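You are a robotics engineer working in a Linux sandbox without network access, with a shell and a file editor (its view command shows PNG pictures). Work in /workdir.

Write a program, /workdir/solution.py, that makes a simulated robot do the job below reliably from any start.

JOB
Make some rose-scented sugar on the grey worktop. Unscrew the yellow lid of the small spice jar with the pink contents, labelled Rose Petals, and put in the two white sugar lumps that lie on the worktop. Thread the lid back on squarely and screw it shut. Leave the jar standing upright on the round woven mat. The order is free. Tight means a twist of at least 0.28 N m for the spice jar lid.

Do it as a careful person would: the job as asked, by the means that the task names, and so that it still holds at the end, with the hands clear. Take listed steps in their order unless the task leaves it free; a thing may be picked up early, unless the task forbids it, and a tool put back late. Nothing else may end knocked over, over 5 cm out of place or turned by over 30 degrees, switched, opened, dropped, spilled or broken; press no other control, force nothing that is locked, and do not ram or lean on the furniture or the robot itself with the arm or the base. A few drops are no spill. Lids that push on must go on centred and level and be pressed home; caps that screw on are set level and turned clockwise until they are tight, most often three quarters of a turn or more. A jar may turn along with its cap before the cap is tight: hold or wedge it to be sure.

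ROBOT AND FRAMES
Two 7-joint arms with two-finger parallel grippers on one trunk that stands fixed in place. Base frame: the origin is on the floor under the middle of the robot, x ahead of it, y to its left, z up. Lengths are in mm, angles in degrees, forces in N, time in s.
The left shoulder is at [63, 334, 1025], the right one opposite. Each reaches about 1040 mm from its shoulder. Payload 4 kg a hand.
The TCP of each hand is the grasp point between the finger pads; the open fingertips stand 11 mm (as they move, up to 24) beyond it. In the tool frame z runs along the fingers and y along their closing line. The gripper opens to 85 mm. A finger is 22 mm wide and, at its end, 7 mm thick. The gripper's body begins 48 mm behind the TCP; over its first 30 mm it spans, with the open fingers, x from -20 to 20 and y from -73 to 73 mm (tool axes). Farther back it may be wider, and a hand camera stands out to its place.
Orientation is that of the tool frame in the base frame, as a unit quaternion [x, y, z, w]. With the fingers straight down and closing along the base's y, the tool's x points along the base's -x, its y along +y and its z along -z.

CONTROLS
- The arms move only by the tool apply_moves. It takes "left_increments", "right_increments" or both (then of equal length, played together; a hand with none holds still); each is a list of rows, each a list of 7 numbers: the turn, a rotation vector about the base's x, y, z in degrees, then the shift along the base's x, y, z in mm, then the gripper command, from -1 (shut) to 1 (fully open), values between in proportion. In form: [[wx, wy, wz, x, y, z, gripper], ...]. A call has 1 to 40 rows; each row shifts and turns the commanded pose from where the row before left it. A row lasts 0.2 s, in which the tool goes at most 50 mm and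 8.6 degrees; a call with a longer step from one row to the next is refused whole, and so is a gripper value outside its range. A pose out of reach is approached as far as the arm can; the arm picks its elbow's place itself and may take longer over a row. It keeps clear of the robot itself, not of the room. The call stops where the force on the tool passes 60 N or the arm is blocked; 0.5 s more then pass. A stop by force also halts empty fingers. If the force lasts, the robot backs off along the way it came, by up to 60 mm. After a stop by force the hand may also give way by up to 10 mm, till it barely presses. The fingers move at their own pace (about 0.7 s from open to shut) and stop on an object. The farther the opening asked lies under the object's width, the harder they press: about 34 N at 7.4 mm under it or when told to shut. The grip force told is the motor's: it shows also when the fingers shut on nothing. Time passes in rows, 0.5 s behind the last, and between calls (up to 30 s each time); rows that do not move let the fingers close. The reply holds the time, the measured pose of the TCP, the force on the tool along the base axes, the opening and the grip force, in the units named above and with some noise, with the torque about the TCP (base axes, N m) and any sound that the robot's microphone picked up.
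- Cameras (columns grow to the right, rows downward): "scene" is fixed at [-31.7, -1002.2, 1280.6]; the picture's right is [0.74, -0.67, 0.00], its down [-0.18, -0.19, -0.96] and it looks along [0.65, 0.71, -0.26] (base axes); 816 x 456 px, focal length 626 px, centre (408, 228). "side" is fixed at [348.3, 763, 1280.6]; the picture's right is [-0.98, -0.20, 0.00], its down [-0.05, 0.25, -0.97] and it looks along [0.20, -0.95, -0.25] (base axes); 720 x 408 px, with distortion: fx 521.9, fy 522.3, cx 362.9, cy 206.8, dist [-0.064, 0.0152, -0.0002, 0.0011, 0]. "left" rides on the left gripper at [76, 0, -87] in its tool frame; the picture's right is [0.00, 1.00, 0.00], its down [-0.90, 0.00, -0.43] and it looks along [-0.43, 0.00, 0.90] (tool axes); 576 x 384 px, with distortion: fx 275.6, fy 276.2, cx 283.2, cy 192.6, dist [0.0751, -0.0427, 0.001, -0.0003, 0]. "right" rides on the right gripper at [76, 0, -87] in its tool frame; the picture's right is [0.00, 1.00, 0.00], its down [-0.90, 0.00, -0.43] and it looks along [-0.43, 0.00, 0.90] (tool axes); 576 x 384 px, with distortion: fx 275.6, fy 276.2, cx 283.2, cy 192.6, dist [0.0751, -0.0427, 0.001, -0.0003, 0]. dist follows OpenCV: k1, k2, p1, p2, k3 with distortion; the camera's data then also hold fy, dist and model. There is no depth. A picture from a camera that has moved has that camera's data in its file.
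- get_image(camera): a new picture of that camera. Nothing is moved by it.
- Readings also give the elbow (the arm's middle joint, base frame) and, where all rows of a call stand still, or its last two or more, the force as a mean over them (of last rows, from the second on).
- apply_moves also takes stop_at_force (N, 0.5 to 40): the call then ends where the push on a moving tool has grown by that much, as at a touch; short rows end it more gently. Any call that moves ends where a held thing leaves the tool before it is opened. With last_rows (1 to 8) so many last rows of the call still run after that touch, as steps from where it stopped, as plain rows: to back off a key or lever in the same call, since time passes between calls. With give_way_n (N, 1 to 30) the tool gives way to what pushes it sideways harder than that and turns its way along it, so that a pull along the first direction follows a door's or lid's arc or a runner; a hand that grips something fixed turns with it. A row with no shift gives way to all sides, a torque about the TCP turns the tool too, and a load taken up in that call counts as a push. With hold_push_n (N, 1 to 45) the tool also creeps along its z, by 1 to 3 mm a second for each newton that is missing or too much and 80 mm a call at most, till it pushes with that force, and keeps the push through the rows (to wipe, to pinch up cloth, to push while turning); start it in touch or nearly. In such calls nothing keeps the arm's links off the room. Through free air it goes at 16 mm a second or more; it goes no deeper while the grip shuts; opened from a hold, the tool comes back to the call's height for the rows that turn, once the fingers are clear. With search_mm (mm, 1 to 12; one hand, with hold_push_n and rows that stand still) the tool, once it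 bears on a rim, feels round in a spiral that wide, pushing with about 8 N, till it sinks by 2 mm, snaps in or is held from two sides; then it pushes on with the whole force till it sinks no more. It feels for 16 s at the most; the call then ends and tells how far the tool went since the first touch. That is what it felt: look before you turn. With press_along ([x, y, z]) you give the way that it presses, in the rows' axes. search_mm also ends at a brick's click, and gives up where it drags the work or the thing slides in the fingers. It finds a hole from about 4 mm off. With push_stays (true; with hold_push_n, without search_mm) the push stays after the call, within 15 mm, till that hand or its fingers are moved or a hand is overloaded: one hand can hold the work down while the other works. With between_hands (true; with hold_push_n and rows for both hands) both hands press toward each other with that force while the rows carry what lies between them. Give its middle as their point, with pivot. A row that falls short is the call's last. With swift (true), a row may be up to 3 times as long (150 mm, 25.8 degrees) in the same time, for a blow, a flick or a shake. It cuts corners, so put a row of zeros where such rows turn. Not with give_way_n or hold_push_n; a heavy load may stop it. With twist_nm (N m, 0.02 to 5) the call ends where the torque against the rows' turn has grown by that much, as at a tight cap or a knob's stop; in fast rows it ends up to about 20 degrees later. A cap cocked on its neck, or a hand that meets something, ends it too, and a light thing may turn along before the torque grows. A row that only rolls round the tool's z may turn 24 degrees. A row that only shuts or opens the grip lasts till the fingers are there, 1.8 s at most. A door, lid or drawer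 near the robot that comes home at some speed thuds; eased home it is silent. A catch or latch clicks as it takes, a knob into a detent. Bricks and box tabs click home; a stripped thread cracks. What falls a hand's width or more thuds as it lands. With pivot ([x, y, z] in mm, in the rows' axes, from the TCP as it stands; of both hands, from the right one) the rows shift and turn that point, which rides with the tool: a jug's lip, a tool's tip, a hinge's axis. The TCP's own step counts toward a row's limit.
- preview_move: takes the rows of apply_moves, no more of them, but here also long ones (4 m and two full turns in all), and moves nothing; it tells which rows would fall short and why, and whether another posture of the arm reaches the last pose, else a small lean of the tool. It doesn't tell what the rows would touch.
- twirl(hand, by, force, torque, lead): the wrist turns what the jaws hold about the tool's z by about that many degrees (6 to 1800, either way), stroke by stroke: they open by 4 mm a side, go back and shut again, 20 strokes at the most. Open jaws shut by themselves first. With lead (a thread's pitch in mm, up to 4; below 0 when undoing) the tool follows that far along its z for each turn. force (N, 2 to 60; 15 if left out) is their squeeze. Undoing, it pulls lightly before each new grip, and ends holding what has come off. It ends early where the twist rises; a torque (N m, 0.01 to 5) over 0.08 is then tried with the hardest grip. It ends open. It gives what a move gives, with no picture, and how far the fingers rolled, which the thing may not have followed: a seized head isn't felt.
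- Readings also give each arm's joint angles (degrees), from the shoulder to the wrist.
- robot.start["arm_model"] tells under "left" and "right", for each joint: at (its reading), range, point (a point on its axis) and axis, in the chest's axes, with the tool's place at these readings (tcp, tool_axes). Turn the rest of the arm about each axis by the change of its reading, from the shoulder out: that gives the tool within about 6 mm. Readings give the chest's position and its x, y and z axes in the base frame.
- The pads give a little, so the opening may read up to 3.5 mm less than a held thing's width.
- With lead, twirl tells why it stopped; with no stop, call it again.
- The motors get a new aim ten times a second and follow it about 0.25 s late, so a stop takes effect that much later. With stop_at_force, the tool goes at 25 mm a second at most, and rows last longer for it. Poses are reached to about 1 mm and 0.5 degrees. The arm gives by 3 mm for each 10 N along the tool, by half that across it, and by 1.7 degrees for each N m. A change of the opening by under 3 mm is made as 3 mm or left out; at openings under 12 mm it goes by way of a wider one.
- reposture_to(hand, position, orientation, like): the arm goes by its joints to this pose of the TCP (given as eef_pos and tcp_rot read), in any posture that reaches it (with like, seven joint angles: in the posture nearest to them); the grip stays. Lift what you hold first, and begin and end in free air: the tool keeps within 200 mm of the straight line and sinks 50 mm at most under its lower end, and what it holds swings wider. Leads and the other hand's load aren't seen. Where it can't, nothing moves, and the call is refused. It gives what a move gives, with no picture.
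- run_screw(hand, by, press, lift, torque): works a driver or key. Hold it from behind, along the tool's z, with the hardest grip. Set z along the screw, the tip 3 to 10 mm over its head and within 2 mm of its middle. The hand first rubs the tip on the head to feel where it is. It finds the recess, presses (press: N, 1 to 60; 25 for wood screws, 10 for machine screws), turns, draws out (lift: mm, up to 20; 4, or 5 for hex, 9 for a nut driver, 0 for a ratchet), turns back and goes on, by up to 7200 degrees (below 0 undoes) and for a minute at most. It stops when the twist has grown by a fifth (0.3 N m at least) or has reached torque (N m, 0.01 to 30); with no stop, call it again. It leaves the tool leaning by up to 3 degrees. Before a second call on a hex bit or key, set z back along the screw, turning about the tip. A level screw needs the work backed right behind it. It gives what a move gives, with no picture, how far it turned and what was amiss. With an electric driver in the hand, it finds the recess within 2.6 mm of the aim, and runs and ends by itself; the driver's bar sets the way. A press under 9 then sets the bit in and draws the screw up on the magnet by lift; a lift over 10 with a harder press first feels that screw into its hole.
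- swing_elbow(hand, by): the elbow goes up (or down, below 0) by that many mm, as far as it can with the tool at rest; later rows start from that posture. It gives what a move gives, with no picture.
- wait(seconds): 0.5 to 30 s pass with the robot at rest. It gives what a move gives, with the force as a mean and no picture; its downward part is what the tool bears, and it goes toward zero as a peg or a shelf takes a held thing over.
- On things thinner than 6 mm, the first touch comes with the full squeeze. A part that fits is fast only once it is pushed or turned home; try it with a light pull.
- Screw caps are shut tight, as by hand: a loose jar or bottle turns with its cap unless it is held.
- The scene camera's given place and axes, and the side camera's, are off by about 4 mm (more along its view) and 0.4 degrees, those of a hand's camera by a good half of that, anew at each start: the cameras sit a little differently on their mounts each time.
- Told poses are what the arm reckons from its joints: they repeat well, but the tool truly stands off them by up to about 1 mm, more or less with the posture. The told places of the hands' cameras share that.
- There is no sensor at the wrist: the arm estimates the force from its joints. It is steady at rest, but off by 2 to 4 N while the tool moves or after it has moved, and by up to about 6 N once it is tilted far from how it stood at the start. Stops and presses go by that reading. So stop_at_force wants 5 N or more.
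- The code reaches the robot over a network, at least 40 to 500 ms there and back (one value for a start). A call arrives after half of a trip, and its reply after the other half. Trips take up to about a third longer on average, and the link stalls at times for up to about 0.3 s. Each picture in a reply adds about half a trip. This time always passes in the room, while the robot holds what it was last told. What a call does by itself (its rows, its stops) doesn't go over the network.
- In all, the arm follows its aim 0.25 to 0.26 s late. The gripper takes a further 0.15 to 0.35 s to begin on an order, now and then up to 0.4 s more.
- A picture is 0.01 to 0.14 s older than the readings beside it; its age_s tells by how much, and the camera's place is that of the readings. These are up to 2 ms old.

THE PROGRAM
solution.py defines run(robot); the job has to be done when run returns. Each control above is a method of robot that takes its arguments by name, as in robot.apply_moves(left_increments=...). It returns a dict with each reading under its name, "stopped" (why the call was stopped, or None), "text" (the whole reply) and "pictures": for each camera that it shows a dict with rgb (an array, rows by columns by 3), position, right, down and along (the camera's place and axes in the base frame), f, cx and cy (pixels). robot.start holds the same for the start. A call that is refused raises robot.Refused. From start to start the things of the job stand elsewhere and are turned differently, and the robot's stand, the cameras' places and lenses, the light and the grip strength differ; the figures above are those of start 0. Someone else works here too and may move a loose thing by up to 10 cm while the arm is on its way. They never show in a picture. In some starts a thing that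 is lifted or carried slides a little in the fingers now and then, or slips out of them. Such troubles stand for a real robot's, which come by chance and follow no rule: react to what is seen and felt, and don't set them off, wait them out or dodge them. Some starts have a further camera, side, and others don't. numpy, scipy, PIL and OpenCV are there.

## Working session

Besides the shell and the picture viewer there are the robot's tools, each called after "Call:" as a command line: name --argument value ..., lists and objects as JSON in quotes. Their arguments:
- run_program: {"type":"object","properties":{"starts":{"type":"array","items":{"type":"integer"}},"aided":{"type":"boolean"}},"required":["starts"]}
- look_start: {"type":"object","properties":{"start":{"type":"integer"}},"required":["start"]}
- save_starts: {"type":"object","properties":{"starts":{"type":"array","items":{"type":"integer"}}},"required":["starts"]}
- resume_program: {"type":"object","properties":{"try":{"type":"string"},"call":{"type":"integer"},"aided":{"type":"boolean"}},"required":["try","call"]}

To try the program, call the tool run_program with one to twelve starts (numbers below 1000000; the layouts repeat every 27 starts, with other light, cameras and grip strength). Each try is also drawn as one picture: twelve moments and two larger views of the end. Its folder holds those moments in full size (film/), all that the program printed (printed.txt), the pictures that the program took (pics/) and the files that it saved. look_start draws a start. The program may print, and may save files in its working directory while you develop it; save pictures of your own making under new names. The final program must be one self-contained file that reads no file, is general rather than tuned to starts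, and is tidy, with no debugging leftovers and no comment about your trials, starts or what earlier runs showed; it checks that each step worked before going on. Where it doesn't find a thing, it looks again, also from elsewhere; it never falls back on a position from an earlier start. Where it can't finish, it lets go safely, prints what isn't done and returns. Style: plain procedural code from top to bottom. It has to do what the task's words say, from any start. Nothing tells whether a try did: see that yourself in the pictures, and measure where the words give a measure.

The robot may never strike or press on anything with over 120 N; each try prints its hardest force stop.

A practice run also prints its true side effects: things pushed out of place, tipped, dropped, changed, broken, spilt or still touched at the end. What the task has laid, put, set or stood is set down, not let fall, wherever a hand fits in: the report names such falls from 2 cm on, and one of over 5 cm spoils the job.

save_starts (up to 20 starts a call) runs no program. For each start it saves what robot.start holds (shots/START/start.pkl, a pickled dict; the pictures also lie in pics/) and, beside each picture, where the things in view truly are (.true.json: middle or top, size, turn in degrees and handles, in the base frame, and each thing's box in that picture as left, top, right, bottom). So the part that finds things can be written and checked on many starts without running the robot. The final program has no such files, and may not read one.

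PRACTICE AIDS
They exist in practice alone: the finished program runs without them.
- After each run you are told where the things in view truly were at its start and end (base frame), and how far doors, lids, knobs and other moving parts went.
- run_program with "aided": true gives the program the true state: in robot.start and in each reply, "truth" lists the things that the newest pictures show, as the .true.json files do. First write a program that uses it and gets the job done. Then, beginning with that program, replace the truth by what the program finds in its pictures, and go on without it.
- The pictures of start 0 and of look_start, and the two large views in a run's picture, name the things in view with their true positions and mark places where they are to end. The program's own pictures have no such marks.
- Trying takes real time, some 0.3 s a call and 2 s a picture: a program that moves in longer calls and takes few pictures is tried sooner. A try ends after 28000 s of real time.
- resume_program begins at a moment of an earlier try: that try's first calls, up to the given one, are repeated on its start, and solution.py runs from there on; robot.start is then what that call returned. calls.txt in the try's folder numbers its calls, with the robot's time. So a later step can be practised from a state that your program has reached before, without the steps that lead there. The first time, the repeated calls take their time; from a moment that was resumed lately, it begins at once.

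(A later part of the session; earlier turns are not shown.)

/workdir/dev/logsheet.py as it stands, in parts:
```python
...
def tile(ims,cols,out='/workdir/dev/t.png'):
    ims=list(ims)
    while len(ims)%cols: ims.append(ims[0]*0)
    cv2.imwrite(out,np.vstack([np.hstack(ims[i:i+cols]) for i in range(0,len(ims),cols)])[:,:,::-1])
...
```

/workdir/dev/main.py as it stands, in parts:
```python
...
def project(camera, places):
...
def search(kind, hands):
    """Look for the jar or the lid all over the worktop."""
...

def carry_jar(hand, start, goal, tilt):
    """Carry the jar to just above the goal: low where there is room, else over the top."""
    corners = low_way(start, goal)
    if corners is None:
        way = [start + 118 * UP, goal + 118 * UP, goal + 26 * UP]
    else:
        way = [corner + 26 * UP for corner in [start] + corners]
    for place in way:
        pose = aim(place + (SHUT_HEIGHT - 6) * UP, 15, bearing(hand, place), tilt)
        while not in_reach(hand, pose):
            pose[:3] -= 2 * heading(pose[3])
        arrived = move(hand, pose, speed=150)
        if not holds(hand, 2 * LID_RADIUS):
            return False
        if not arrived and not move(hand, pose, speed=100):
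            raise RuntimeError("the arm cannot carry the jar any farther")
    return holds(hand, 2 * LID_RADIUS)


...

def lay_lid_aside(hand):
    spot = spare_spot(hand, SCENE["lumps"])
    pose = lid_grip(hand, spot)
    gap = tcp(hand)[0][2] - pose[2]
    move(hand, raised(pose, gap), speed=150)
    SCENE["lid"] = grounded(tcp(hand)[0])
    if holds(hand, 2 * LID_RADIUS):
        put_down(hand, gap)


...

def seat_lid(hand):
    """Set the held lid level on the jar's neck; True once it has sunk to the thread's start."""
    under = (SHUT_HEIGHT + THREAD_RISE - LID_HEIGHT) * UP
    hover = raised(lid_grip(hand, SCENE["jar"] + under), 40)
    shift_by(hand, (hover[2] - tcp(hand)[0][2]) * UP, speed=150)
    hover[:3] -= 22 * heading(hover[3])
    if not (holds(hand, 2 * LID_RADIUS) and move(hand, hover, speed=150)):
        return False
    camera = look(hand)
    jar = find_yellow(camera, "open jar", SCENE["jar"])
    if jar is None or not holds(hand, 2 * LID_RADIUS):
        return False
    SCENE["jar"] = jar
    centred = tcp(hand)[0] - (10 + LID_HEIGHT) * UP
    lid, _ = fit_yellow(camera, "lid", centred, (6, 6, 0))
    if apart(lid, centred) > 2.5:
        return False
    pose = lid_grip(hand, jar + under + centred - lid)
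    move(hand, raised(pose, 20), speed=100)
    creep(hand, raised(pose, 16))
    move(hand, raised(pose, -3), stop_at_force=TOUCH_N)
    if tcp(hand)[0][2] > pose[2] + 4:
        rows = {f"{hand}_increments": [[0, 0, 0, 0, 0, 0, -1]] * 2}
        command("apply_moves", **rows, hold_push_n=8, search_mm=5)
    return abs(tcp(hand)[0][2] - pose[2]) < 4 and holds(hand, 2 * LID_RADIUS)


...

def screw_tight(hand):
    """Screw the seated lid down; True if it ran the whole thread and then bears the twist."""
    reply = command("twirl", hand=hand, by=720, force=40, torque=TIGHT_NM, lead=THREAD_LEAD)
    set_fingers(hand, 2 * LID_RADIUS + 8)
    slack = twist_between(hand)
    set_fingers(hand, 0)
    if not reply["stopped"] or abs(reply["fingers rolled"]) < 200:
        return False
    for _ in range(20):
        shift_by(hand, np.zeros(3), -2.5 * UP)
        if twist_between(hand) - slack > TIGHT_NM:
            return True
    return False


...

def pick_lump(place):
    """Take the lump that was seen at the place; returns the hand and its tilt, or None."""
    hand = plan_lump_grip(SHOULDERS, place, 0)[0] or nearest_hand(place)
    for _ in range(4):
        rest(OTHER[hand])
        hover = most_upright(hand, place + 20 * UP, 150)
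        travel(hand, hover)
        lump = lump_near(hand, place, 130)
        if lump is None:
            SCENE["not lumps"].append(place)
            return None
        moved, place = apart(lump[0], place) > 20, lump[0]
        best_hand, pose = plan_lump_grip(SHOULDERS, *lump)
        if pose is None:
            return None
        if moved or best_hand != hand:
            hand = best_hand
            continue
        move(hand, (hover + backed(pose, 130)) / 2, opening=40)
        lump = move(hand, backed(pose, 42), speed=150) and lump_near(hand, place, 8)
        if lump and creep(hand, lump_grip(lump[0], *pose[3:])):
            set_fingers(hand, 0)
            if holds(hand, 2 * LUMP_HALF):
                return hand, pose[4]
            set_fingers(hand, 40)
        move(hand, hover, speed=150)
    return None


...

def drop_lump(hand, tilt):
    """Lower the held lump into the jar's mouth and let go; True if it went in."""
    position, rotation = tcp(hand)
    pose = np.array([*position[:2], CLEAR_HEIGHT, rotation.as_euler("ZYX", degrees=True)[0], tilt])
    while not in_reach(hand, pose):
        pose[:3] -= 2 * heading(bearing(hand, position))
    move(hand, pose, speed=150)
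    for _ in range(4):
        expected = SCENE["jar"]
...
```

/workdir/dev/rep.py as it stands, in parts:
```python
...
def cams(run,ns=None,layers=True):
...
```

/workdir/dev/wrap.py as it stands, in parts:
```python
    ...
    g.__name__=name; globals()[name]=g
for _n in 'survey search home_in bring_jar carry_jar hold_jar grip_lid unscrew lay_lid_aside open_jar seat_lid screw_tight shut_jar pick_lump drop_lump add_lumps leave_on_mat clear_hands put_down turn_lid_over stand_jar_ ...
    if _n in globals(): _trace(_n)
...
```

```bash
cd /workdir/runs/011_start77; cat printed.txt; n=$(grep -n '> shut_jar' trace.txt | cut -d: -f1); sed -n "$n,\$p" trace.txt | grep -vE 'TRUTH' | cut -c1-200 | head -70
```

```text
Stopped: the lid cannot be made out from close by.
Not done: screw the lid tight; leave the jar on the mat.
t=330
> shut_jar () t=244
  #112 apply l 248.0 [ 538.8  504.8 1139.7] y20.1 t14.9 w85.1/0 F [ 0.2 -2.   1.3] Tz -0.1 q [-20  16   0  72   0  77   0]  
  > hold_jar (right) t=248
    > home_in (right, open jar, <lambda>, 85.00) t=248
      #113 repos r 253.4 [ 568.8   95.9 1099.9] y39.7 t75.8 w85.1/0 F [ 4.   0.5 -2. ] Tz 0.2 q [ 39  22   0 117   0 -35   0]  
      #114 apply r 255.1 [ 568.7   95.4 1039.2] y41.3 t76.1 w85.1/0 F [ 3.2 -1.5 -2.6] Tz 0.35 q [ 39  30  -1 121   1 -47   0]  
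      #115 look right cal [ 73.2  -0.5 -85.1]
        < fit_yellow (cam115, open jar, [614.2 131.8 898. ], (5, 5, 0)) = ([613.9 131.6 898. ], 1.00)
        < fit_yellow (cam115, open jar, [537.1 196.7 890. ], (5, 5, 0)) = ([536.9 199.8 890. ], 0.19)
        < fit_yellow (cam115, open jar, [520.3 232.4 890. ], (5, 5, 0)) = ([524.5 230.2 890. ], 0.11)
        < fit_yellow (cam115, open jar, [578.2 139.8 898. ], (5, 5, 0)) = ([578.5 145.3 898. ], 0.22)
        < fit_yellow (cam115, open jar, [610.2  93.8 898. ], (5, 5, 0)) = ([609.   93.3 898. ], 0.11)
        < fit_yellow (cam115, open jar, [612.2 131.8 898. ], (5, 5, 0)) = ([614.  131.6 898. ], 1.00)
      < find_yellow (cam115, open jar, [612.2 131.8 898. ]) = [613.9 131.6 898. ]
    < home_in  = [613.9 131.6 898. ]
    #116 apply r 257.4 [593.1 114.1 986.4] y38.9 t76.3 w85.1/0 F [ 4.1  0.  -0.2] Tz 0.35 q [ 39  40  -1 117   0 -53   0]  
    #117 apply r 259.9 [607.8 125.4 952.4] y38.9 t75.9 w85.1/0 F [3.5 0.8 0.9] Tz 0.13 q [ 39  45  -1 114   0 -55   0]  
    #118 apply r 260.9 [608.  127.3 951.9] y39.9 t75.9 w85.1/0 F [ 2.6  0.3 -0.1] Tz 0.2 q [ 39  45  -1 113   0 -55   0]  
    #119 apply r 262.6 [608.  127.4 951.9] y39.9 t75.9 w56.4/0 F [ 3.   0.2 -0.2] Tz 0.25 q [ 39  45  -1 113   0 -55   0]  
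    #120 apply r 264.6 [608.  127.4 952. ] y39.6 t75.9 w49.2/41 F [ 2.6  0.3 -0.5] Tz 0.16 q [ 39  45  -1 113   0 -55   0]  
  > grip_lid (left, lid) t=265
    > home_in (left, lid, <lambda>, 85.00) t=265
      #121 apply l 267.1 [ 537.1  259.8 1054.7] y-8.5 t-0.1 w85.1/0 F [0.2 0.5 0.6] Tz -0.12 q [  2  25 -11  74   5  82  -4]  
      #122 look left cal [ 73.3   0.7 -88.7]
        < fit_yellow (cam122, lid, [533.4 257.9 890. ], (12, 12, 0)) = ([536.2 260.1 890. ], 1.00)
        < fit_yellow (cam122, lid, [533.4 259.9 890. ], (12, 12, 0)) = ([536.2 260.1 890. ], 1.00)
        < fit_yellow (cam122, lid, [533.4 261.9 890. ], (12, 12, 0)) = ([536.2 260.1 890. ], 1.00)
        < fit_yellow (cam122, lid, [535.4 253.9 890. ], (12, 12, 0)) = ([536.2 260.1 890. ], 1.00)
        < fit_yellow (cam122, lid, [535.4 255.9 890. ], (12, 12, 0)) = ([536.2 260.1 890. ], 1.00)
        < fit_yellow (cam122, lid, [535.4 257.9 890. ], (12, 12, 0)) = ([536.2 260.1 890. ], 1.00)
        < fit_yellow (cam122, lid, [535.4 259.9 890. ], (12, 12, 0)) = ([536.2 260.1 890. ], 1.00)
        < fit_yellow (cam122, lid, [535.4 261.9 890. ], (12, 12, 0)) = ([536.2 260.1 890. ], 1.00)
        < fit_yellow (cam122, lid, [537.4 259.9 890. ], (12, 12, 0)) = ([536.2 260.1 890. ], 1.00)
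      < find_yellow (cam122, lid, [537.4 259.9 890. ]) = [536.2 260.1 890. ]
    < home_in  = [536.2 260.1 890. ]
    > home_in (left, lid, <lambda>, 60) t=267
      #123 apply l 269.4 [536.2 260.3 955.3] y-8.5 t-0.0 w60.5/0 F [1.2 0.7 0.8] Tz 0.0 q [  2  28 -10  87   5  65  -4]  
      #124 look left cal [ 73.3   0.7 -88.7]
        < fit_yellow (cam124, lid, [532.2 258.1 890. ], (12, 12, 0)) = ([537.7 259.7 890. ], 0.62)
        < fit_yellow (cam124, lid, [532.2 260.1 890. ], (12, 12, 0)) = ([537.7 259.7 890. ], 0.62)
        < fit_yellow (cam124, lid, [532.2 262.1 890. ], (12, 12, 0)) = ([537.8 259.7 890. ], 0.62)
        < fit_yellow (cam124, lid, [534.2 256.1 890. ], (12, 12, 0)) = ([537.7 259.7 890. ], 0.62)
        < fit_yellow (cam124, lid, [534.2 258.1 890. ], (12, 12, 0)) = ([537.7 259.7 890. ], 0.62)
        < fit_yellow (cam124, lid, [534.2 260.1 890. ], (12, 12, 0)) = ([537.7 259.7 890. ], 0.62)
        < fit_yellow (cam124, lid, [534.2 262.1 890. ], (12, 12, 0)) = ([537.7 259.7 890. ], 0.62)
        < fit_yellow (cam124, lid, [534.2 264.1 890. ], (12, 12, 0)) = ([537.7 259.7 890. ], 0.62)
        < fit_yellow (cam124, lid, [536.2 260.1 890. ], (12, 12, 0)) = ([537.7 259.7 890. ], 0.62)
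      < find_yellow (cam124, lid, [536.2 260.1 890. ]) = None
      > search (lid, (left)) t=269
        #125 apply l 272.5 [ 599.4  380.4 1230. ] y8.3 t55.2 w85.1/0 F [ 1.6 -0.3  1. ] Tz -0.06 q [ -8  -3  -4 100   6  28  -8]  
        #126 look left cal [ 73.3   0.7 -88.7]
          < fit_yellow (cam126, lid, [823.1 407.8 890. ], (12, 12, 0)) = ([819.9 416.4 890. ], 0.00)
        < find_yellow (cam126, lid, [823.1 407.8 890. ], 550) = None
        #127 apply l 275.2 [ 440.2  254.5 1180.7] y-3.8 t36.2 w85.1/0 F [ 1.   0.6 -0.9] Tz -0.13 q [ -3 -15 -14 104   2  54  -9]  
        #128 look left cal [ 73.3   0.7 -88.7]
          < fit_yellow (cam128, lid, [535.4 257.9 890. ], (12, 12, 0)) = ([538.  260.4 890. ], 1.00)
          < fit_yellow (cam128, lid, [535.4 259.9 890. ], (12, 12, 0)) = ([538.  260.3 890. ], 1.00)
          < fit_yellow (cam128, lid, [535.4 261.9 890. ], (12, 12, 0)) = ([538.  260.4 890. ], 1.00)
          < fit_yellow (cam128, lid, [537.4 257.9 890. ], (12, 12, 0)) = ([537.9 260.4 890. ], 1.00)
          < fit_yellow (cam128, lid, [537.4 259.9 890. ], (12, 12, 0)) = ([537.9 260.3 890. ], 1.00)
          < fit_yellow (cam128, lid, [537.4 261.9 890. ], (12, 12, 0)) = ([537.9 260.4 890. ], 1.00)
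          < fit_yellow (cam128, lid, [537.4 263.9 890. ], (12, 12, 0)) = ([537.9 260.4 890. ], 1.00)
          < fit_yellow (cam128, lid, [539.4 255.9 890. ], (12, 12, 0)) = ([538.  260.4 890. ], 1.00)
          < fit_yellow (cam128, lid, [523.4 249.9 890. ], (12, 12, 0)) = ([538.  260.3 890. ], 1.00)
        < find_yellow (cam128, lid, [523.4 249.9 890. ], 550) = [537.9 260.3 890. ]
      < search  = [537.9 260.3 890. ]
      #129 apply l 278.1 [538.3 260.5 954. ] y-8.6 t-0.2 w60.5/0 F [0.9 0.1 0.8] Tz -0.03 q [  0  29 -12  86   6  66  -5]  
      #130 look left cal [ 73.3   0.7 -88.7]
        < fit_yellow (cam130, lid, [537.9 260.3 890. ], (12, 12, 0)) = ([537.7 259.8 890. ], 0.65)
      < find_yellow (cam130, lid, [537.9 260.3 890. ]) = None
```

```bash
cd /workdir/dev; cat > /tmp/a.py <<'E'
import sys; sys.path.insert(0,'/workdir/dev')
from rep import *
ims=[]
C=cams('011_start64',[8,18,28])
for c in C.values():
    im=c['rgb'].copy(); uv=M.project(c,np.array([413,423,905.])); cv2.circle(im,tuple(int(x) for x in uv),20,(0,255,0),1); ims.append(im)
C=cams('011_start77',[122,124])
for c in C.values(): ims.append(c['rgb'])
w=np.clip(C[124]['warm']*400+50,0,255).astype(np.uint8); ims.append(np.dstack([w]*3))
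tile(ims,3)
E
python /tmp/a.py; cat logsheet.py | head -20
```

```text
import sys,pickle,glob,cv2,numpy as np
def logs(pat='/workdir/runs/009_start*'):
    for d in sorted(glob.glob(pat),key=lambda d:int(d.split('start')[-1])):
        for c in pickle.load(open(d+'/log.pkl','rb')):
            c['s']=int(d.split('start')[-1]); yield c
def tile(ims,cols,out='/workdir/dev/t.png'):
    ims=list(ims)
    while len(ims)%cols: ims.append(ims[0]*0)
    cv2.imwrite(out,np.vstack([np.hstack(ims[i:i+cols]) for i in range(0,len(ims),cols)])[:,:,::-1])
if __name__=='__main__':
    ims=[]
    for c in logs():
        if c['tag']==sys.argv[1]:
            im=cv2.resize(c['rgb'],None,fx=.75,fy=.75,interpolation=cv2.INTER_AREA); cv2.putText(im,f"{c['s']} {c['hand']}",(3,14),0,.5,(0,255,0),1); ims.append(im)
    a=int(sys.argv[2]); tile(ims[a:a+12],4)
```

View /workdir/dev/t.png

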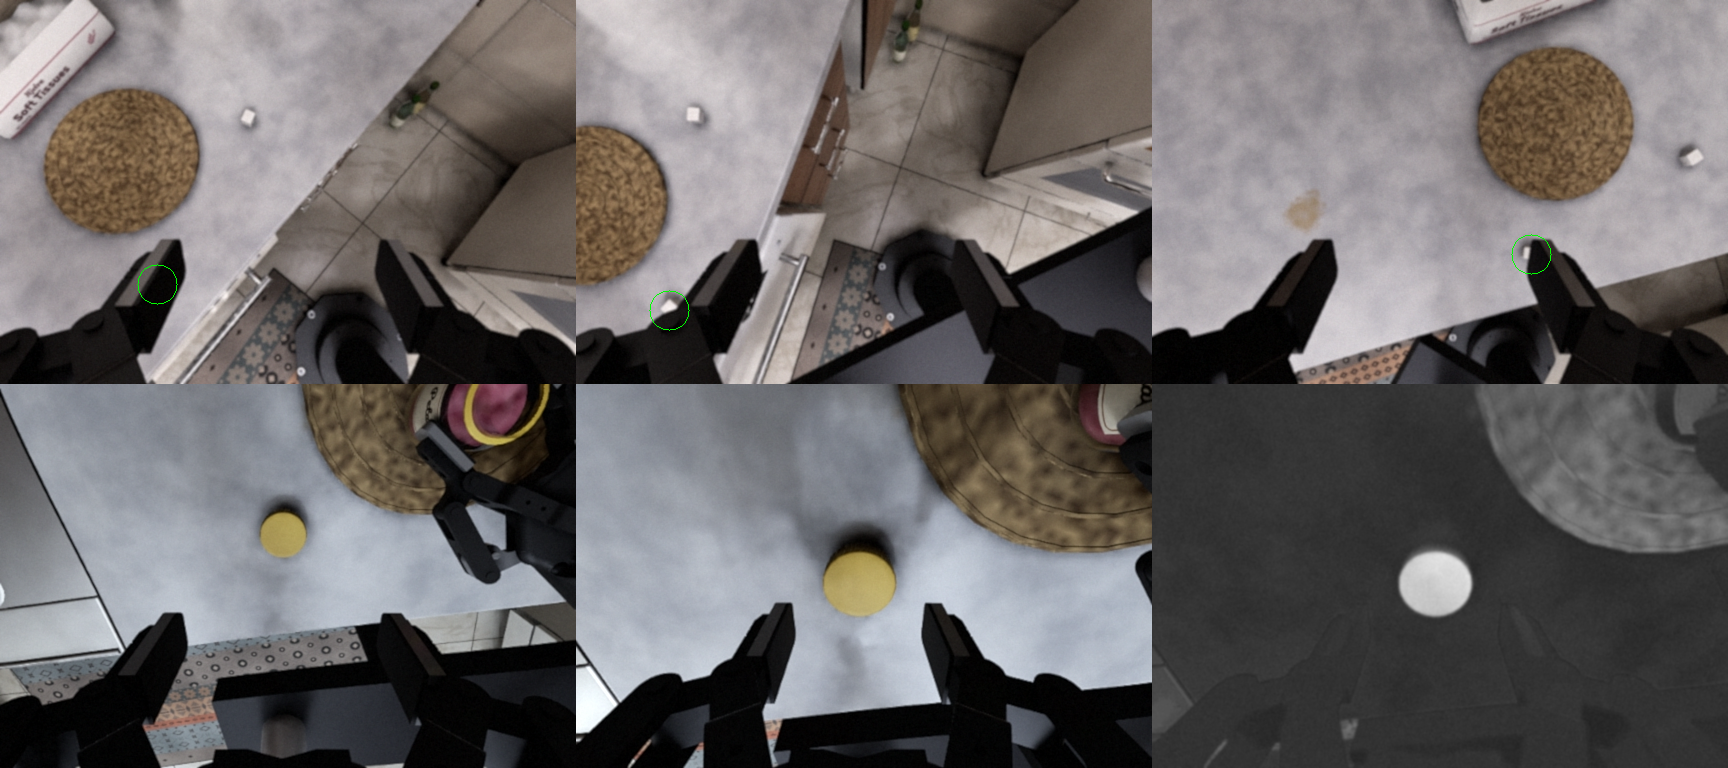

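```bash
cd /workdir/dev; cat > ev.py <<'E'
"""short digest of traces: python ev.py 011 [start]"""
import sys,glob,re
for d in sorted(glob.glob('/workdir/runs/%s_start%s'%(sys.argv[1],sys.argv[2] if len(sys.argv)>2 else '*')),key=lambda d:int(d.split('start')[-1])):
    out=[]
    try: L=open(d+'/trace.txt').read().split('\n')
    except: continue
    for l in L:
        s=l.strip()
        m=re.match(r'> (\w+) (.*) t=(\d+)',s)
        if m and m[1] in('survey','search','carry_jar','hold_jar','grip_lid','unscrew','pick_lump','drop_lump','seat_lid','screw_tight','lay_lid_aside','stand_jar_up','turn_lid_over'):
            out.append(m[1].split('_')[0]+('' if m[2][1] not in 'lr' else m[2][1].upper()))
        elif s.startswith('!SHORT'): out.append('!S')
        elif 'heard' in s: out.append('[%s %s]'%(s.split()[0],re.search(r"'heard': ([^,}]*)",s)[1]))
        elif 'STOP' in s and 'TOUCH' not in s and 'twirl' not in s: out.append('[%s %s]'%(s.split()[0],s.split('STOP')[1][:70]))
        elif s.startswith('<') and s.endswith('= False'): out.append('F')
    print(d.split('/')[-1],' '.join(out),'|',open(d+'/printed.txt').read().replace('\n',' '))
E
python ev.py 011
```

```text
011_start54 survey carryR holdL gripR unscrewR layR pick dropL [#65 'thud'] pick dropR survey holdL gripR seatR !S screwR survey | The job is done. t=342 
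011_start58 survey carryR holdL gripR unscrewR layR pick dropR pick dropR survey pick survey holdL gripR seatR screwR survey | The job is done. t=344 
011_start61 survey carryR holdL gripR unscrewR layR pick dropR pick dropR survey holdL gripR seatR screwR survey | The job is done. t=310 
011_start62 survey carryR holdR gripL unscrewL layL pick dropR pick dropL survey holdR gripL searchL searchL seatL screwL survey | The job is done. t=334 
011_start63 survey carryR holdR gripL unscrewL layL pick dropL F pick dropL F survey | Stopped: the jar or the mat is nowhere to be seen. Not done: put both lumps in; screw the lid tight; leave the jar on the mat. t=256 
011_start64 survey carryL holdR gripL unscrewL layL pick dropL survey holdR gripL seatL screwL survey | Not done: put both lumps in. t=341 
011_start70 survey carryR holdL gripR unscrewR layR pick dropR pick dropR survey pick survey holdL gripR seatR !S [#132  row 2 (right hand): it sank and bears again, or is held from two side] screwR survey | The job is done. t=319 
011_start71 survey carryR holdL gripR unscrewR layR pick dropR pick dropR survey holdL gripR seatR screwR survey | The job is done. t=308 
011_start72 survey carryR holdL gripR unscrewR layR pick dropL [#72 'thud'] pick dropR survey holdL gripR seatR screwR survey carryR carryR carryL survey | The job is done. t=450 
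011_start75 survey carryR holdL gripR unscrewR layR pick dropL pick dropR !S survey holdL gripR seatR screwR survey | The job is done. t=369 
011_start76 survey carryR holdL gripR unscrewR layR pick dropR pick dropR survey holdL gripR seatR screwR survey | The job is done. t=328 
011_start77 survey carryR holdR gripL unscrewL layL pick dropR [#68 'thud'] pick dropL survey pick survey holdR gripL searchL searchL searchL searchL searchL searchL | Stopped: the lid cannot be made out from close by. Not done: screw the lid tight; leave the jar on the mat. t=330 
```

```bash
cd /workdir/dev; cat > sec.py <<'E'
"""python sec.py run func [k] : print the k-th section, trimmed;  or  run #a #b"""
import sys,re,ast
L=open('/workdir/runs/%s/trace.txt'%sys.argv[1]).read().split('\n')
def trim(l):
    s=l.strip()
    if s.startswith('TRUTH'):
        T=ast.literal_eval(s[6:]); 
        return 'TRUTH '+' '.join('%s(%d,%d,%d)y%d%s'%(t[0].strip(),*t[1],t[2],'T%d'%t[3] if t[3] else '') for t in T)
    s=re.sub(r"\{'stopped in.*",'',s); s=s.replace("asked; the commanded pose now lies on the row's line, as far along as the tool got",'')
    return re.sub(' +',' ',s)[:230]
if sys.argv[2].isdigit():
    a=[i for i,l in enumerate(L) if l.strip().startswith('#%s '%sys.argv[2])][0]; b=([i for i,l in enumerate(L) if l.strip().startswith('#%s '%sys.argv[3])]+[len(L)])[0]
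else:
    a=[i for i,l in enumerate(L) if l.strip().startswith('> '+sys.argv[2])][int(sys.argv[3]) if len(sys.argv)>3 else 0]
    ind=len(L[a])-len(L[a].lstrip()); b=a+1
    while b<len(L) and (len(L[b])-len(L[b].lstrip())>ind): b+=1
for l in L[a:b+1]:
    if 'fit_yellow' in l and '-f' not in sys.argv: continue
    print(trim(l))
E
python sec.py 011_start70 seat_lid 0 -f; python sec.py 011_start54 seat_lid 0 -f;  python sec.py 011_start75 drop_lump 1
```

```text
> seat_lid (right) t=239
#126 apply r 241.1 [ 633.2 -348. 1044.2] y-1.8 t-0.0 w41.5/41 F [ 2.2 0.5 -1.1] Tz -0.24 q [-5 38 -8 52 5 90 -3]
#127 apply r 243.2 [ 637.6 -206.1 1044.2] y11.9 t-0.1 w41.5/40 F [ 1.2 1.1 -0.5] Tz -0.03 q [ 8 42 -10 46 7 92 -4]
TRUTH jar(660,-201,943)y-85 mat(693,-191,894)y80 lump(656,-193,924)y-168 lump(659,-199,909)y12 lid(638,-207,1026)y91 jar(990,-430,935)y-69 lid(990,-430,976)y-69
#128 look right cal [ 76.7 2. -89.2]
< fit_yellow (cam128, open jar, [ 659.3 -199.2 898. ], (5, 5, 0)) = ([ 659.4 -200. 898. ], 1.00)
< fit_yellow (cam128, open jar, [ 635.3 -229.2 898. ], (5, 5, 0)) = ([ 637.6 -231. 898. ], 0.16)
< fit_yellow (cam128, open jar, [ 659.3 -201.2 898. ], (5, 5, 0)) = ([ 659.4 -200. 898. ], 1.00)
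< find_yellow (cam128, open jar, [ 659.3 -201.2 898. ]) = [ 659.4 -200. 898. ]
< fit_yellow (cam128, lid, [ 637.6 -206.1 1019.2], (6, 6, 0)) = ([ 638.5 -205.2 1019.2], 0.71)
#129 apply r 244.9 [ 658.9 -201. 1023.8] y12.4 t0.3 w41.5/40 F [ 0.8 1.6 -0.3] Tz -0.1 q [ 8 46 -10 43 7 92 -3]
#130 apply r 245.9 [ 658.5 -200.8 1020. ] y12.4 t-0.2 w41.5/40 F [ 0.3 0.7 -0.5] Tz -0.18 q [ 9 46 -10 43 7 92 -3]
#131 apply r 247.3 [ 658.9 -200.1 1013. ] y12.1 t0.3 w41.5/40 F [ 0.4 1.4 -0.1] Tz -0.01 q [ 8 45 -10 45 7 90 -3] STOP row 1 (right hand): TOUCH 
!SHORT right [ 658.5 -201. 1001. 12.2 0. ] rest [ -0.4 -0.9 -12. ] [-0. 0.3 0.1]
#132 apply r 250.6 [ 659.1 -200.8 1005. ] y12.4 t0.3 w41.5/40 F [1. 2. 0.7] Tz -0.13 q [ 8 46 -10 46 7 89 -3] STOP row 2 (right hand): it sank and bears again, or is held from two sides; the commanded pose is now the measured one 
< seat_lid = True
> seat_lid (right) t=259
#130 apply r 261.6 [ 579.8 -275.8 1043.7] y6.0 t0.2 w42.0/42 F [-1.7 0.1 0.8] Tz -0.03 q [ 6 30 1 67 0 83 0]
#131 apply r 264.1 [ 514.1 -130.4 1043.5] y23.7 t-0.5 w42.0/42 F [-2.7 -0.6 0.4] Tz -0.01 q [20 27 -5 72 2 82 -2]
TRUTH jar(534,-122,943)y-119 mat(531,-119,894)y103 lump(534,-121,924)y-65 lump(533,-121,909)y41 lid(513,-131,1025)y60T1 jar(880,-376,935)y-69 lid(880,-376,976)y-69
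#132 look right cal [ 74.6 -0.1 -84.4]
< fit_yellow (cam132, open jar, [ 534.2 -120. 898. ], (5, 5, 0)) = ([ 534. -121. 898.], 1.00)
< fit_yellow (cam132, open jar, [ 524.2 -156. 898. ], (5, 5, 0)) = ([ 527.3 -158.3 898. ], 0.25)
< fit_yellow (cam132, open jar, [556.2 -92. 898. ], (5, 5, 0)) = ([553.3 -88.8 898. ], 0.12)
< fit_yellow (cam132, open jar, [ 500.2 -104. 898. ], (5, 5, 0)) = ([ 500.5 -103.1 898. ], 0.16)
< fit_yellow (cam132, open jar, [ 568.2 -134. 898. ], (5, 5, 0)) = ([ 567.9 -137. 898. ], 0.12)
< fit_yellow (cam132, open jar, [ 534.2 -122. 898. ], (5, 5, 0)) = ([ 534. -121. 898.], 1.00)
< find_yellow (cam132, open jar, [ 534.2 -122. 898. ]) = [ 534. -121. 898.]
< fit_yellow (cam132, lid, [ 514.1 -130.4 1018.5], (6, 6, 0)) = ([ 513.6 -129.8 1018.5], 0.85)
#133 apply r 266.0 [ 534.5 -121.4 1024.1] y23.5 t0.3 w42.0/42 F [-2. 0.8 1.4] Tz 0.07 q [21 30 -5 71 3 79 -2]
#134 apply r 267.1 [ 534.5 -121.7 1019.9] y23.7 t0.2 w42.0/42 F [-2.3 1.1 0.9] Tz 0.15 q [20 30 -5 71 2 79 -2]
#135 apply r 268.7 [ 534.8 -121.4 1005.1] y23.7 t-0.3 w42.0/42 F [-1.8 0.3 1.7] Tz 0.08 q [21 31 -5 72 3 77 -2] STOP row 2 (right hand): TOUCH 
!SHORT right [ 534.5 -121.6 1001. 23.7 0. ] rest [-0.3 -0.2 -4.1] [ 0.1 -0.3 0.1]
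< seat_lid = True
> drop_lump (right, 3.00) t=207
#78 apply r 209.3 [ 704.2 -215.8 1040.1] y36.4 t2.9 w19.2/35 F [ 0.1 -0.3 -1.8] Tz 0.13 q [ 7 53 -10 25 7 100 24]
#79 apply r 212.0 [ 589. -39.2 1064.1] y29.0 t2.9 w19.2/34 F [ 0.3 0. -0.9] Tz 0.11 q [25 41 -9 44 6 93 -3]
TRUTH jar(603,-30,943)y1 mat(641,-11,894)y-56 lump(589,-39,1040)y-60 lump(602,-30,909)y-125 lid(603,-179,897)y169
#80 look right cal [ 74. -0.2 -84.4]
< find_yellow (cam80, open jar, [602.8 -31. 898. ]) = [601.7 -30.1 898. ]
#81 apply r 214.7 [ 601.1 -30. 1031.9] y28.5 t3.3 w19.2/35 F [-1.8 0.7 -0.3] Tz 0.12 q [26 43 -9 45 6 88 -4]
#82 apply r 216.1 [ 600.6 -31.4 1026.6] y29.0 t2.8 w19.2/35 F [-0.3 -0.8 -0.2] Tz 0.06 q [26 44 -9 46 6 88 -3]
#83 apply r 217.4 [ 600.8 -30.1 1026.6] y29.0 t2.8 w19.2/35 F [-0.5 -0.2 -0.5] Tz 0.22 q [26 44 -9 46 6 88 -3]
#84 apply r 219.1 [ 599.9 -31. 1019. ] y29.0 t3.8 w19.2/35 F [ 0.1 -0.2 4.8] Tz 0.44 q [25 43 -9 49 6 85 -3]
!SHORT right [ 600.8 -30.7 1014.9 29. 3. ] rest [ 0.9 0.3 -4.1] [-0.7 0.5 -0. ]
#85 apply r 221.2 [ 599.8 -31.2 1019. ] y29.0 t3.5 w28.1/0 F [-0.1 0. -1.1] Tz 0.28 q [25 43 -9 49 6 85 -3]
#86 apply r 222.6 [ 600.2 -31.1 1035.7] y29.0 t3.5 w28.1/0 F [-0.7 0.2 -0.2] Tz 0.03 q [25 43 -9 46 6 88 -3]
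#87 apply r 224.4 [ 588.1 -39.6 1064. ] y29.0 t3.1 w85.2/0 F [-0.8 -0.2 -1.3] Tz -0.01 q [26 41 -9 44 6 92 -3]
TRUTH jar(603,-30,943)y1 mat(641,-11,894)y-56 lump(603,-35,926)y130T90 lump(601,-29,909)y-122 lid(603,-179,897)y169
#88 look right cal [ 74. -0.2 -84.4]
< mouth_is_clear (right, [ 588.8 -38.8 1063.5 28.8 3. ]) = True
< drop_lump = True
```

```bash
cd /workdir/dev; python sec.py 011_start72 bring_jar 1 | cut -c1-170
```

```text
> bring_jar (mat_middle) t=352
#148 apply l 356.2 [ 539.9 505. 1139.7] y20.1 t14.9 w84.8/0 F [-0.3 -0.1 0.2] Tz 0.05 q [-16 16 7 72 -2 77 2]
> home_in (right, shut jar, <lambda>, 85.00) t=356
#149 apply r 358.4 [ 494.7 -83.9 1112.8] y29.9 t35.6 w85.2/0 F [-0.1 -1. 0.9] Tz -0.02 q [ 17 2 -13 102 1 40 -1]
TRUTH jar(567,-45,935)y-91 mat(711,28,894)y0 lump(559,-45,916)y-60 lump(565,-46,901)y139 lid(567,-45,976)y175
#150 look right cal [ 76.1 0.4 -85.9]
< find_yellow (cam150, shut jar, [566. -43.8 890. ]) = [567.5 -44.4 890. ]
< home_in = [567.5 -44.4 890. ]
> home_in (right, shut jar, <lambda>, 64) t=358
#151 apply r 361.5 [ 567.7 -44.5 1043.5] y29.2 t0.3 w64.3/0 F [ 0.6 -0.2 -1.6] Tz -0.08 q [ 25 40 -11 50 7 90 -4]
TRUTH jar(567,-45,935)y-91 mat(711,28,894)y0 lump(559,-45,916)y-60 lump(565,-46,901)y139 lid(567,-45,976)y175
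#152 look right cal [ 76.1 0.4 -85.9]
< find_yellow (cam152, shut jar, [567.5 -44.4 890. ]) = [568.2 -44.3 890. ]
< home_in = [568.2 -44.3 890. ]
#153 apply r 365.1 [567.8 -44.9 992. ] y29.2 t0.3 w64.3/0 F [-0.6 -1.8 0.5] Tz 0.03 q [ 24 40 -11 58 7 82 -4]
#154 apply r 366.4 [568.3 -44.4 992.1] y29.7 t-0.3 w64.3/0 F [-0.5 -0.8 0. ] Tz 0.08 q [ 24 41 -11 57 7 83 -4]
#155 apply r 368.7 [568.3 -44.3 992. ] y29.7 t-0.3 w42.0/33 F [-0.5 -1. -0.1] Tz 0.09 q [ 24 41 -11 57 7 83 -4]
> carry_jar (right, [568.2 -44.3 890. ], [710. 28. 898.], 0.00) t=369
< low_way ([568.2 -44.3 890. ], [710. 28. 898.]) = ([710. 28. 898.])
#156 apply r 369.9 [ 568.9 -43.8 1018.1] y29.2 t-0.2 w42.0/32 F [-0.4 -0.3 -0.8] Tz 0.04 q [ 24 41 -11 53 7 87 -4]
#157 apply r 371.9 [ 625.6 -18. 1026.2] y29.2 t0.1 w42.0/32 F [ 0.7 0.2 -2.4] Tz -0.06 q [ 27 53 -9 26 8 101 -2]
< carry_jar = True
TRUTH jar(625,-18,969)y-92T1 mat(711,28,894)y0 lump(616,-18,951)y-60T1 lump(622,-20,936)y139T1 lid(624,-18,1010)y174T1
#158 look right cal [ 76.1 0.4 -85.9]
< find_mat ((cam158)) = [706. 20. 890.]
> put_down (right, 26) t=372
#159 apply r 375.0 [ 625.2 -18.5 1000. ] y29.2 t0.3 w42.0/33 F [-1.6 -0.2 1.1] Tz 0.01 q [ 26 52 -10 33 8 95 -2] STOP row 2 (right hand): TOUCH 
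#160 apply r 376.9 [ 625.3 -18.5 1000. ] y29.2 t0.3 w64.0/0 F [-1.7 -0.3 1. ] Tz 0.04 q [ 26 52 -10 33 8 95 -2]
#161 apply r 378.7 [ 625.4 -18.6 1039.9] y29.2 t0.3 w64.0/0 F [ 0.7 1.5 -0.3] Tz -0.17 q [ 27 54 -9 22 8 104 -1]
> home_in (right, shut jar, <lambda>, 85.00) t=379
#162 apply r 381.3 [ 553. -58.1 1120.5] y28.7 t36.1 w84.8/0 F [ 0.5 -1. 1.1] Tz -0.02 q [ 18 11 -13 92 5 41 -4]
TRUTH jar(625,-19,943)y-92 mat(711,28,894)y0 lump(616,-19,924)y-60 lump(622,-20,909)y139 lid(625,-19,984)y174
#163 look right cal [ 76.1 0.4 -85.9]
< find_yellow (cam163, shut jar, [625.6 -18. 898. ]) = [625. -18.7 898. ]
< home_in = [625. -18.7 898. ]
> home_in (right, shut jar, <lambda>, 64) t=381
#164 apply r 384.3 [ 619. -21.5 1051.5] y29.2 t7.4 w64.0/0 F [-1.1 0.8 1.9] Tz -0.03 q [ 25 43 -10 43 7 87 -3]
TRUTH jar(625,-19,943)y-92 mat(711,28,894)y0 lump(616,-19,924)y-60 lump(622,-20,909)y139 lid(625,-19,984)y174
#165 look right cal [ 76.1 0.4 -85.9]
< find_yellow (cam165, shut jar, [625. -18.7 898. ]) = [625.5 -18.4 898. ]
< home_in = [625.5 -18.4 898. ]
#166 apply r 388.0 [ 622.8 -19.7 1000.5] y28.9 t8.2 w64.0/0 F [ 0.8 -0.3 -0.2] Tz 0.07 q [ 25 43 -10 52 8 77 -4]
#167 apply r 389.2 [624.4 -19.7 999.4] y28.5 t8.2 w64.0/0 F [ 1.5 -1.1 0.1] Tz -0.03 q [ 24 44 -10 52 7 77 -4]
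#168 apply r 391.6 [624.2 -19.7 999.9] y28.5 t8.2 w42.0/33 F [ 1.3 -1. 0.7] Tz -0.01 q [ 24 44 -10 52 7 77 -4]
> carry_jar (right, [625.5 -18.4 898. ], [710. 28. 898.], 7.99) t=392
< low_way ([625.5 -18.4 898. ], [710. 28. 898.]) = ([710. 28. 898.])
#169 apply r 392.8 [ 623.4 -19.3 1025.8] y29.0 t8.1 w42.0/33 F [-0.6 -1.1 -1.2] Tz -0.1 q [ 25 43 -10 47 7 82 -3]
#170 apply r 394.6 [ 664.9 3.1 1026.5] y29.0 t7.7 w42.0/33 F [-0.9 -0.5 -1.8] Tz -0.11 q [27 54 -9 24 8 94 -2]
< carry_jar = True
TRUTH jar(665,3,969)y-91T1 mat(711,28,894)y0 lump(656,3,950)y-60T1 lump(662,2,935)y139T1 lid(665,4,1010)y175T1
#171 look right cal [ 76.1 0.4 -85.9]
< find_mat ((cam171)) = [706. 24. 890.]
> put_down (right, 26) t=395
#172 apply r 397.7 [ 664.3 2.5 1000.1] y29.0 t7.7 w42.0/33 F [-0.4 -1. 0.8] Tz 0.01 q [26 53 -9 32 8 87 -2] STOP row 2 (right hand): TOUCH 
#173 apply r 399.6 [ 664.4 2.5 1000.1] y29.0 t7.7 w64.0/0 F [-0.2 -0.8 0.9] Tz -0.01 q [26 53 -9 32 8 87 -2]
#174 apply r 401.4 [ 661.5 1.4 1039.4] y29.0 t7.7 w64.0/0 F [-0.7 -1. -0.2] Tz -0.06 q [27 54 -9 23 8 96 -2]
#175 apply r 405.4 [ 538.9 -505.3 1140.7] y-19.9 t15.3 w84.8/0 F [ 0.5 -0.7 -0.4] Tz -0.02 q [-16 16 6 73 -3 76 2]
> home_in (left, shut jar, <lambda>, 85.00) t=405
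#176 apply l 408.8 [ 593.4 42. 1121.3] y-28.0 t35.6 w84.8/0 F [-1.5 0.6 0.3] Tz 0.06 q [ 18 17 -14 84 7 44 -6]
TRUTH jar(664,3,943)y-91 mat(711,28,894)y0 lump(655,3,924)y-60 lump(661,1,909)y139 lid(664,3,984)y175 lid(927,-430,976)y-69 lid(937,-580,976)y-81 jar(927,-430,935)y-69
#177 look left cal [ 78. -1.3 -86. ]
< find_yellow (cam177, shut jar, [666.7 4.1 898. ]) = [662.9 2.4 898. ]
< home_in = [662.9 2.4 898. ]
> home_in (left, shut jar, <lambda>, 64) t=409
#178 apply l 411.4 [ 650.4 9.9 1049.9] y-28.7 t15.5 w64.0/0 F [-0.9 -0.2 0.4] Tz 0.01 q [ 24 42 -12 48 9 76 -4]
TRUTH jar(664,3,943)y-91 mat(711,28,894)y0 lump(655,3,924)y-60 lump(661,1,909)y139 lid(664,3,984)y175 lid(927,-430,976)y-69 lid(937,-580,976)y-81 jar(927,-430,935)y-69
#179 look left cal [ 78. -1.3 -86. ]
< find_yellow (cam179, shut jar, [662.9 2.4 898. ]) = [664. 2.2 898. ]
< home_in = [664. 2.2 898. ]
#180 apply l 415.1 [ 660.9 4.4 1000.1] y-28.5 t15.5 w64.0/0 F [-0.6 -0.3 1.4] Tz 0.03 q [ 23 44 -12 52 9 69 -4]
#181 apply l 416.2 [660.8 3.7 999.5] y-28.6 t14.9 w64.0/0 F [-0.7 -0.3 1.2] Tz -0.01 q [ 24 44 -12 51 9 70 -4]
#182 apply l 418.5 [660.9 3.8 999.8] y-28.6 t14.9 w41.5/33 F [-0.7 -0.3 1.1] Tz 0.01 q [ 24 44 -12 51 9 70 -4]
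> carry_jar (left, [664. 2.2 898. ], [710. 28. 898.], 15.25) t=418
< low_way ([664. 2.2 898. ], [710. 28. 898.]) = ([710. 28. 898.])
#183 apply l 419.8 [ 659.8 4.4 1025.2] y-28.5 t15.4 w41.5/32 F [ 0. 0.3 -1.3] Tz -0.03 q [ 24 44 -12 48 9 73 -4]
#184 apply l 421.5 [ 706.7 29.7 1025. ] y-24.8 t15.1 w41.5/32 F [-0.8 -0.4 0.3] Tz 0.02 q [ 22 50 -10 36 9 79 -3]
< carry_jar = True
TRUTH jar(710,29,968)y-87 mat(711,28,894)y0 lump(702,28,950)y-56 lump(708,27,935)y143 lid(710,28,1009)y179 lid(927,-430,976)y-69 lid(937,-580,976)y-81 jar(927,-430,935)y-
#185 look left cal [ 78. -1.3 -86. ]
< find_mat ((cam185)) = [714. 24. 890.]
> put_down (left, 26) t=422
#186 apply l 424.6 [ 705.9 29.4 1000. ] y-24.8 t15.1 w41.5/32 F [-1. -0.1 1.5] Tz 0.07 q [ 22 49 -10 41 9 74 -4] STOP row 2 (left hand): TOUCH 
#187 apply l 426.2 [ 705.9 29.4 1000. ] y-24.8 t15.1 w63.6/0 F [-1. -0.2 1.3] Tz 0.09 q [ 22 49 -10 41 9 75 -4]
#188 apply l 428.0 [ 700.2 31.6 1039.4] y-25.0 t15.1 w63.6/0 F [-0.5 -0.9 -0.5] Tz -0.11 q [ 22 48 -10 36 8 81 -3]
> home_in (left, shut jar, <lambda>, 85.00) t=428
#189 apply l 430.1 [ 635.1 63.1 1121.3] y-24.6 t35.9 w85.2/0 F [ 0.6 -0.4 -1.3] Tz 0.02 q [ 16 20 -12 79 7 45 -5]
TRUTH jar(710,29,943)y-87 mat(711,28,894)y0 lump(701,28,924)y-56 lump(707,27,909)y143 lid(710,29,984)y179 lid(927,-430,976)y-69 lid(937,-580,976)y-81 jar(927,-430,935)y-6
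#190 look left cal [ 78. -1.3 -86. ]
< find_yellow (cam190, shut jar, [710.3 28.1 898. ]) = [708.6 28.8 898. ]
< home_in = [708.6 28.8 898. ]
> survey (0) t=430
```

```bash
cd /workdir/dev; cat util.py | head -30; cat summ3.py | head -30; python summ3.py | cut -c1-200 | head -28
```

```text
import pickle,json,glob,cv2,numpy as np
def load(s): return pickle.load(open(f'/workdir/shots/{s}/start.pkl','rb'))
def truth(s):
    T={}
    for f in glob.glob(f'/workdir/shots/{s}/pics/*.true.json'):
        for t in json.load(open(f))['things']: T[(t['name'],tuple(t['centre']))]=t
    return list(T.values())
def proj(c,P):
    d=np.asarray(P,float)-c['position']
    z=d@c['along']; x=d@c['right']/z; y=d@c['down']/z
    k=c.get('dist',[0]*5); r=x*x+y*y
    ok=(z>1)&(r<2.2)
    g=1+k[0]*r+k[1]*r*r+k[4]*r**3
    u=x*g+2*k[2]*x*y+k[3]*(r+2*x*x); v=y*g+k[2]*(r+2*y*y)+2*k[3]*x*y
    return np.stack([np.where(ok,u*c['f']+c['cx'],-99),np.where(ok,v*c.get('fy',c['f'])+c['cy'],-99)],-1)
def ortho(c,z=890,xr=(300,1150),yr=(-1100,800),st=2):
    X,Y=np.meshgrid(np.arange(xr[1],xr[0],-st),np.arange(yr[1],yr[0],-st),indexing='ij')
    uv=proj(c,np.stack([X,Y,np.full_like(X,z)],-1)).astype(np.float32)
    return cv2.remap(c['rgb'],uv[...,0],uv[...,1],cv2.INTER_LINEAR)
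def loadpic(p):
    c=json.load(open(p[:-4]+'.json'))
    for k in('position','right','down','along'): c[k]=np.array(c[k])
    c['rgb']=cv2.imread(p)[:,:,::-1].copy(); return c
from util import *
SH={'L':np.array([60,330]),'R':np.array([60,-330])}
def dd(p): return '/'.join('%d'%np.hypot(*(np.array(p[:2])-s)) for s in SH.values())
for s in range(27):
    T=truth(s); st=load(s)
    o=f'{s:2d} '
    for n in('spice jar','woven table mat','sugar lump'):
        for t in T:
            if t['name']==n: o+=f"{n[-3:]}({t['centre'][0]:.0f},{t['centre'][1]:.0f},z{t['foot_top_z'][0]:.0f}) d{dd(t['centre'])}  "
    print(o,np.round(st['chest position']))
st=load(0); m=st['arm_model']['left']; print(m.keys()); print(np.round(m['point']),m['range']); print({k:(v if k!='rgb' else v.shape) for k,v in st['pictures']['left'].items()})
print(set(t['name'] for s in range(40) for t in truth(s)))
 0 jar(810,-601,z890) d1195/797  mat(530,-119,z890) d650/515  ump(428,-522,z890) d928/415  ump(725,120,z890) d697/802   [   0.   -0. 1025.]
 1 jar(782,-518,z890) d1113/746  mat(607,84,z890) d599/686  ump(643,-304,z890) d861/583  ump(549,-123,z890) d666/531   [   0.   -0. 1025.]
 2 jar(829,-362,z890) d1034/769  mat(592,-160,z890) d723/558  ump(826,-261,z890) d967/769  ump(648,202,z890) d601/792   [   0.    0. 1025.]
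 3 jar(913,-533,z890) d1213/876  mat(601,32,z890) d617/650  ump(682,-345,z890) d917/622  ump(711,224,z890) d659/854   [   0.    0. 1025.]
 4 jar(973,-412,z890) d1176/916  mat(625,-230,z890) d795/573  ump(431,-220,z890) d663/386  ump(615,106,z890) d598/705   [   0.   -0. 1025.]
 5 jar(709,-457,z890) d1020/661  mat(731,-18,z890) d755/739  ump(448,-374,z890) d803/390  ump(470,125,z890) d458/612   [  -0.    0. 1025.]
 6 jar(680,-383,z890) d944/622  mat(619,-180,z890) d756/578  ump(465,-221,z890) d683/419  ump(567,46,z890) d581/631   [   0.   -0. 1025.]
 7 jar(774,-661,z890) d1221/786  mat(691,-193,z890) d819/645  ump(766,-343,z890) d975/706  ump(643,182,z890) d601/775   [  -0.   -0. 1025.]
 8 jar(803,-618,z890) d1204/796  mat(551,11,z890) d585/597  ump(741,-289,z890) d920/682  ump(755,105,z890) d730/819   [   0.    0. 1025.]
 9 jar(941,-538,z890) d1236/905  mat(627,29,z890) d641/671  ump(575,-134,z890) d693/551  ump(620,225,z890) d569/788   [  -0.   -0. 1025.]
10 jar(919,184,z890) d871/1001  mat(593,480,z890) d553/969  ump(644,292,z890) d585/853  ump(413,423,z890) d365/831   [   0.    0. 1025.]
11 jar(699,-536,z890) d1076/671  mat(612,-162,z890) d739/576  ump(432,-309,z890) d739/372  ump(673,85,z890) d660/740   [   0.   -0. 1025.]
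12 jar(798,-350,z890) d1003/738  mat(674,113,z890) d651/757  ump(573,-383,z890) d878/515  ump(494,6,z890) d541/548   [   0.    0. 1025.]
13 jar(1003,-291,z890) d1129/943  mat(529,-149,z890) d670/502  ump(613,-401,z890) d916/557  ump(537,31,z890) d562/598   [  -0.    0. 1025.]
14 jar(749,-203,z890) d871/700  mat(574,-58,z890) d644/581  ump(497,-239,z890) d717/446  ump(687,263,z890) d630/863   [   0.    0. 1025.]
15 jar(761,-677,z890) d1226/782  mat(656,-118,z890) d745/632  ump(441,-400,z890) d823/387  ump(476,-197,z890) d671/436   [   0.   -0. 1025.]
16 jar(767,-533,z890) d1115/735  mat(692,-190,z890) d818/647  ump(699,-544,z890) d1082/673  ump(654,157,z890) d618/768   [  -0.   -0. 1025.]
17 jar(771,-734,z890) d1279/817  mat(531,-108,z890) d643/520  ump(570,-408,z890) d897/515  ump(485,136,z890) d467/630   [   0.   -0. 1025.]
18 jar(704,-437,z890) d1001/652  mat(711,28,z890) d717/742  ump(721,-177,z890) d833/678  ump(502,143,z890) d479/647   [   0.   -0. 1025.]
19 jar(750,-411,z890) d1012/694  mat(616,-148,z890) d733/585  ump(441,-209,z890) d660/399  ump(591,289,z890) d532/815   [  -0.   -0. 1025.]
20 jar(676,-617,z890) d1129/679  mat(674,-78,z890) d737/663  ump(605,-473,z890) d970/563  ump(536,159,z890) d505/682   [  -0.   -0. 1025.]
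21 jar(886,-340,z890) d1063/826  mat(640,-11,z890) d672/661  ump(731,-212,z890) d862/681  ump(789,312,z890) d729/971   [  -0.    0. 1025.]
22 jar(956,-413,z890) d1163/899  mat(690,-221,z890) d836/639  ump(531,-437,z890) d900/483  ump(750,-7,z890) d767/761   [  -0.   -0. 1025.]
23 jar(958,-261,z890) d1075/900  mat(644,117,z890) d621/735  ump(759,-142,z890) d843/723  ump(455,-130,z890) d606/442   [  -0.    0. 1025.]
24 jar(608,-345,z890) d869/548  mat(584,-180,z890) d731/545  ump(689,-409,z890) d970/633  ump(577,143,z890) d549/700   [  -0.   -0. 1025.]
25 jar(691,-403,z890) d967/635  mat(585,-197,z890) d743/541  ump(483,-432,z890) d871/435  ump(580,140,z890) d553/700   [  -0.    0. 1025.]
26 jar(801,-624,z890) d1207/797  mat(606,-103,z890) d696/591  ump(624,-297,z890) d843/564  ump(587,51,z890) d596/650   [  -0.   -0. 1025.]
dict_keys(['at', 'range', 'point', 'axis', 'slides', 'tcp', 'tool_axes'])
```

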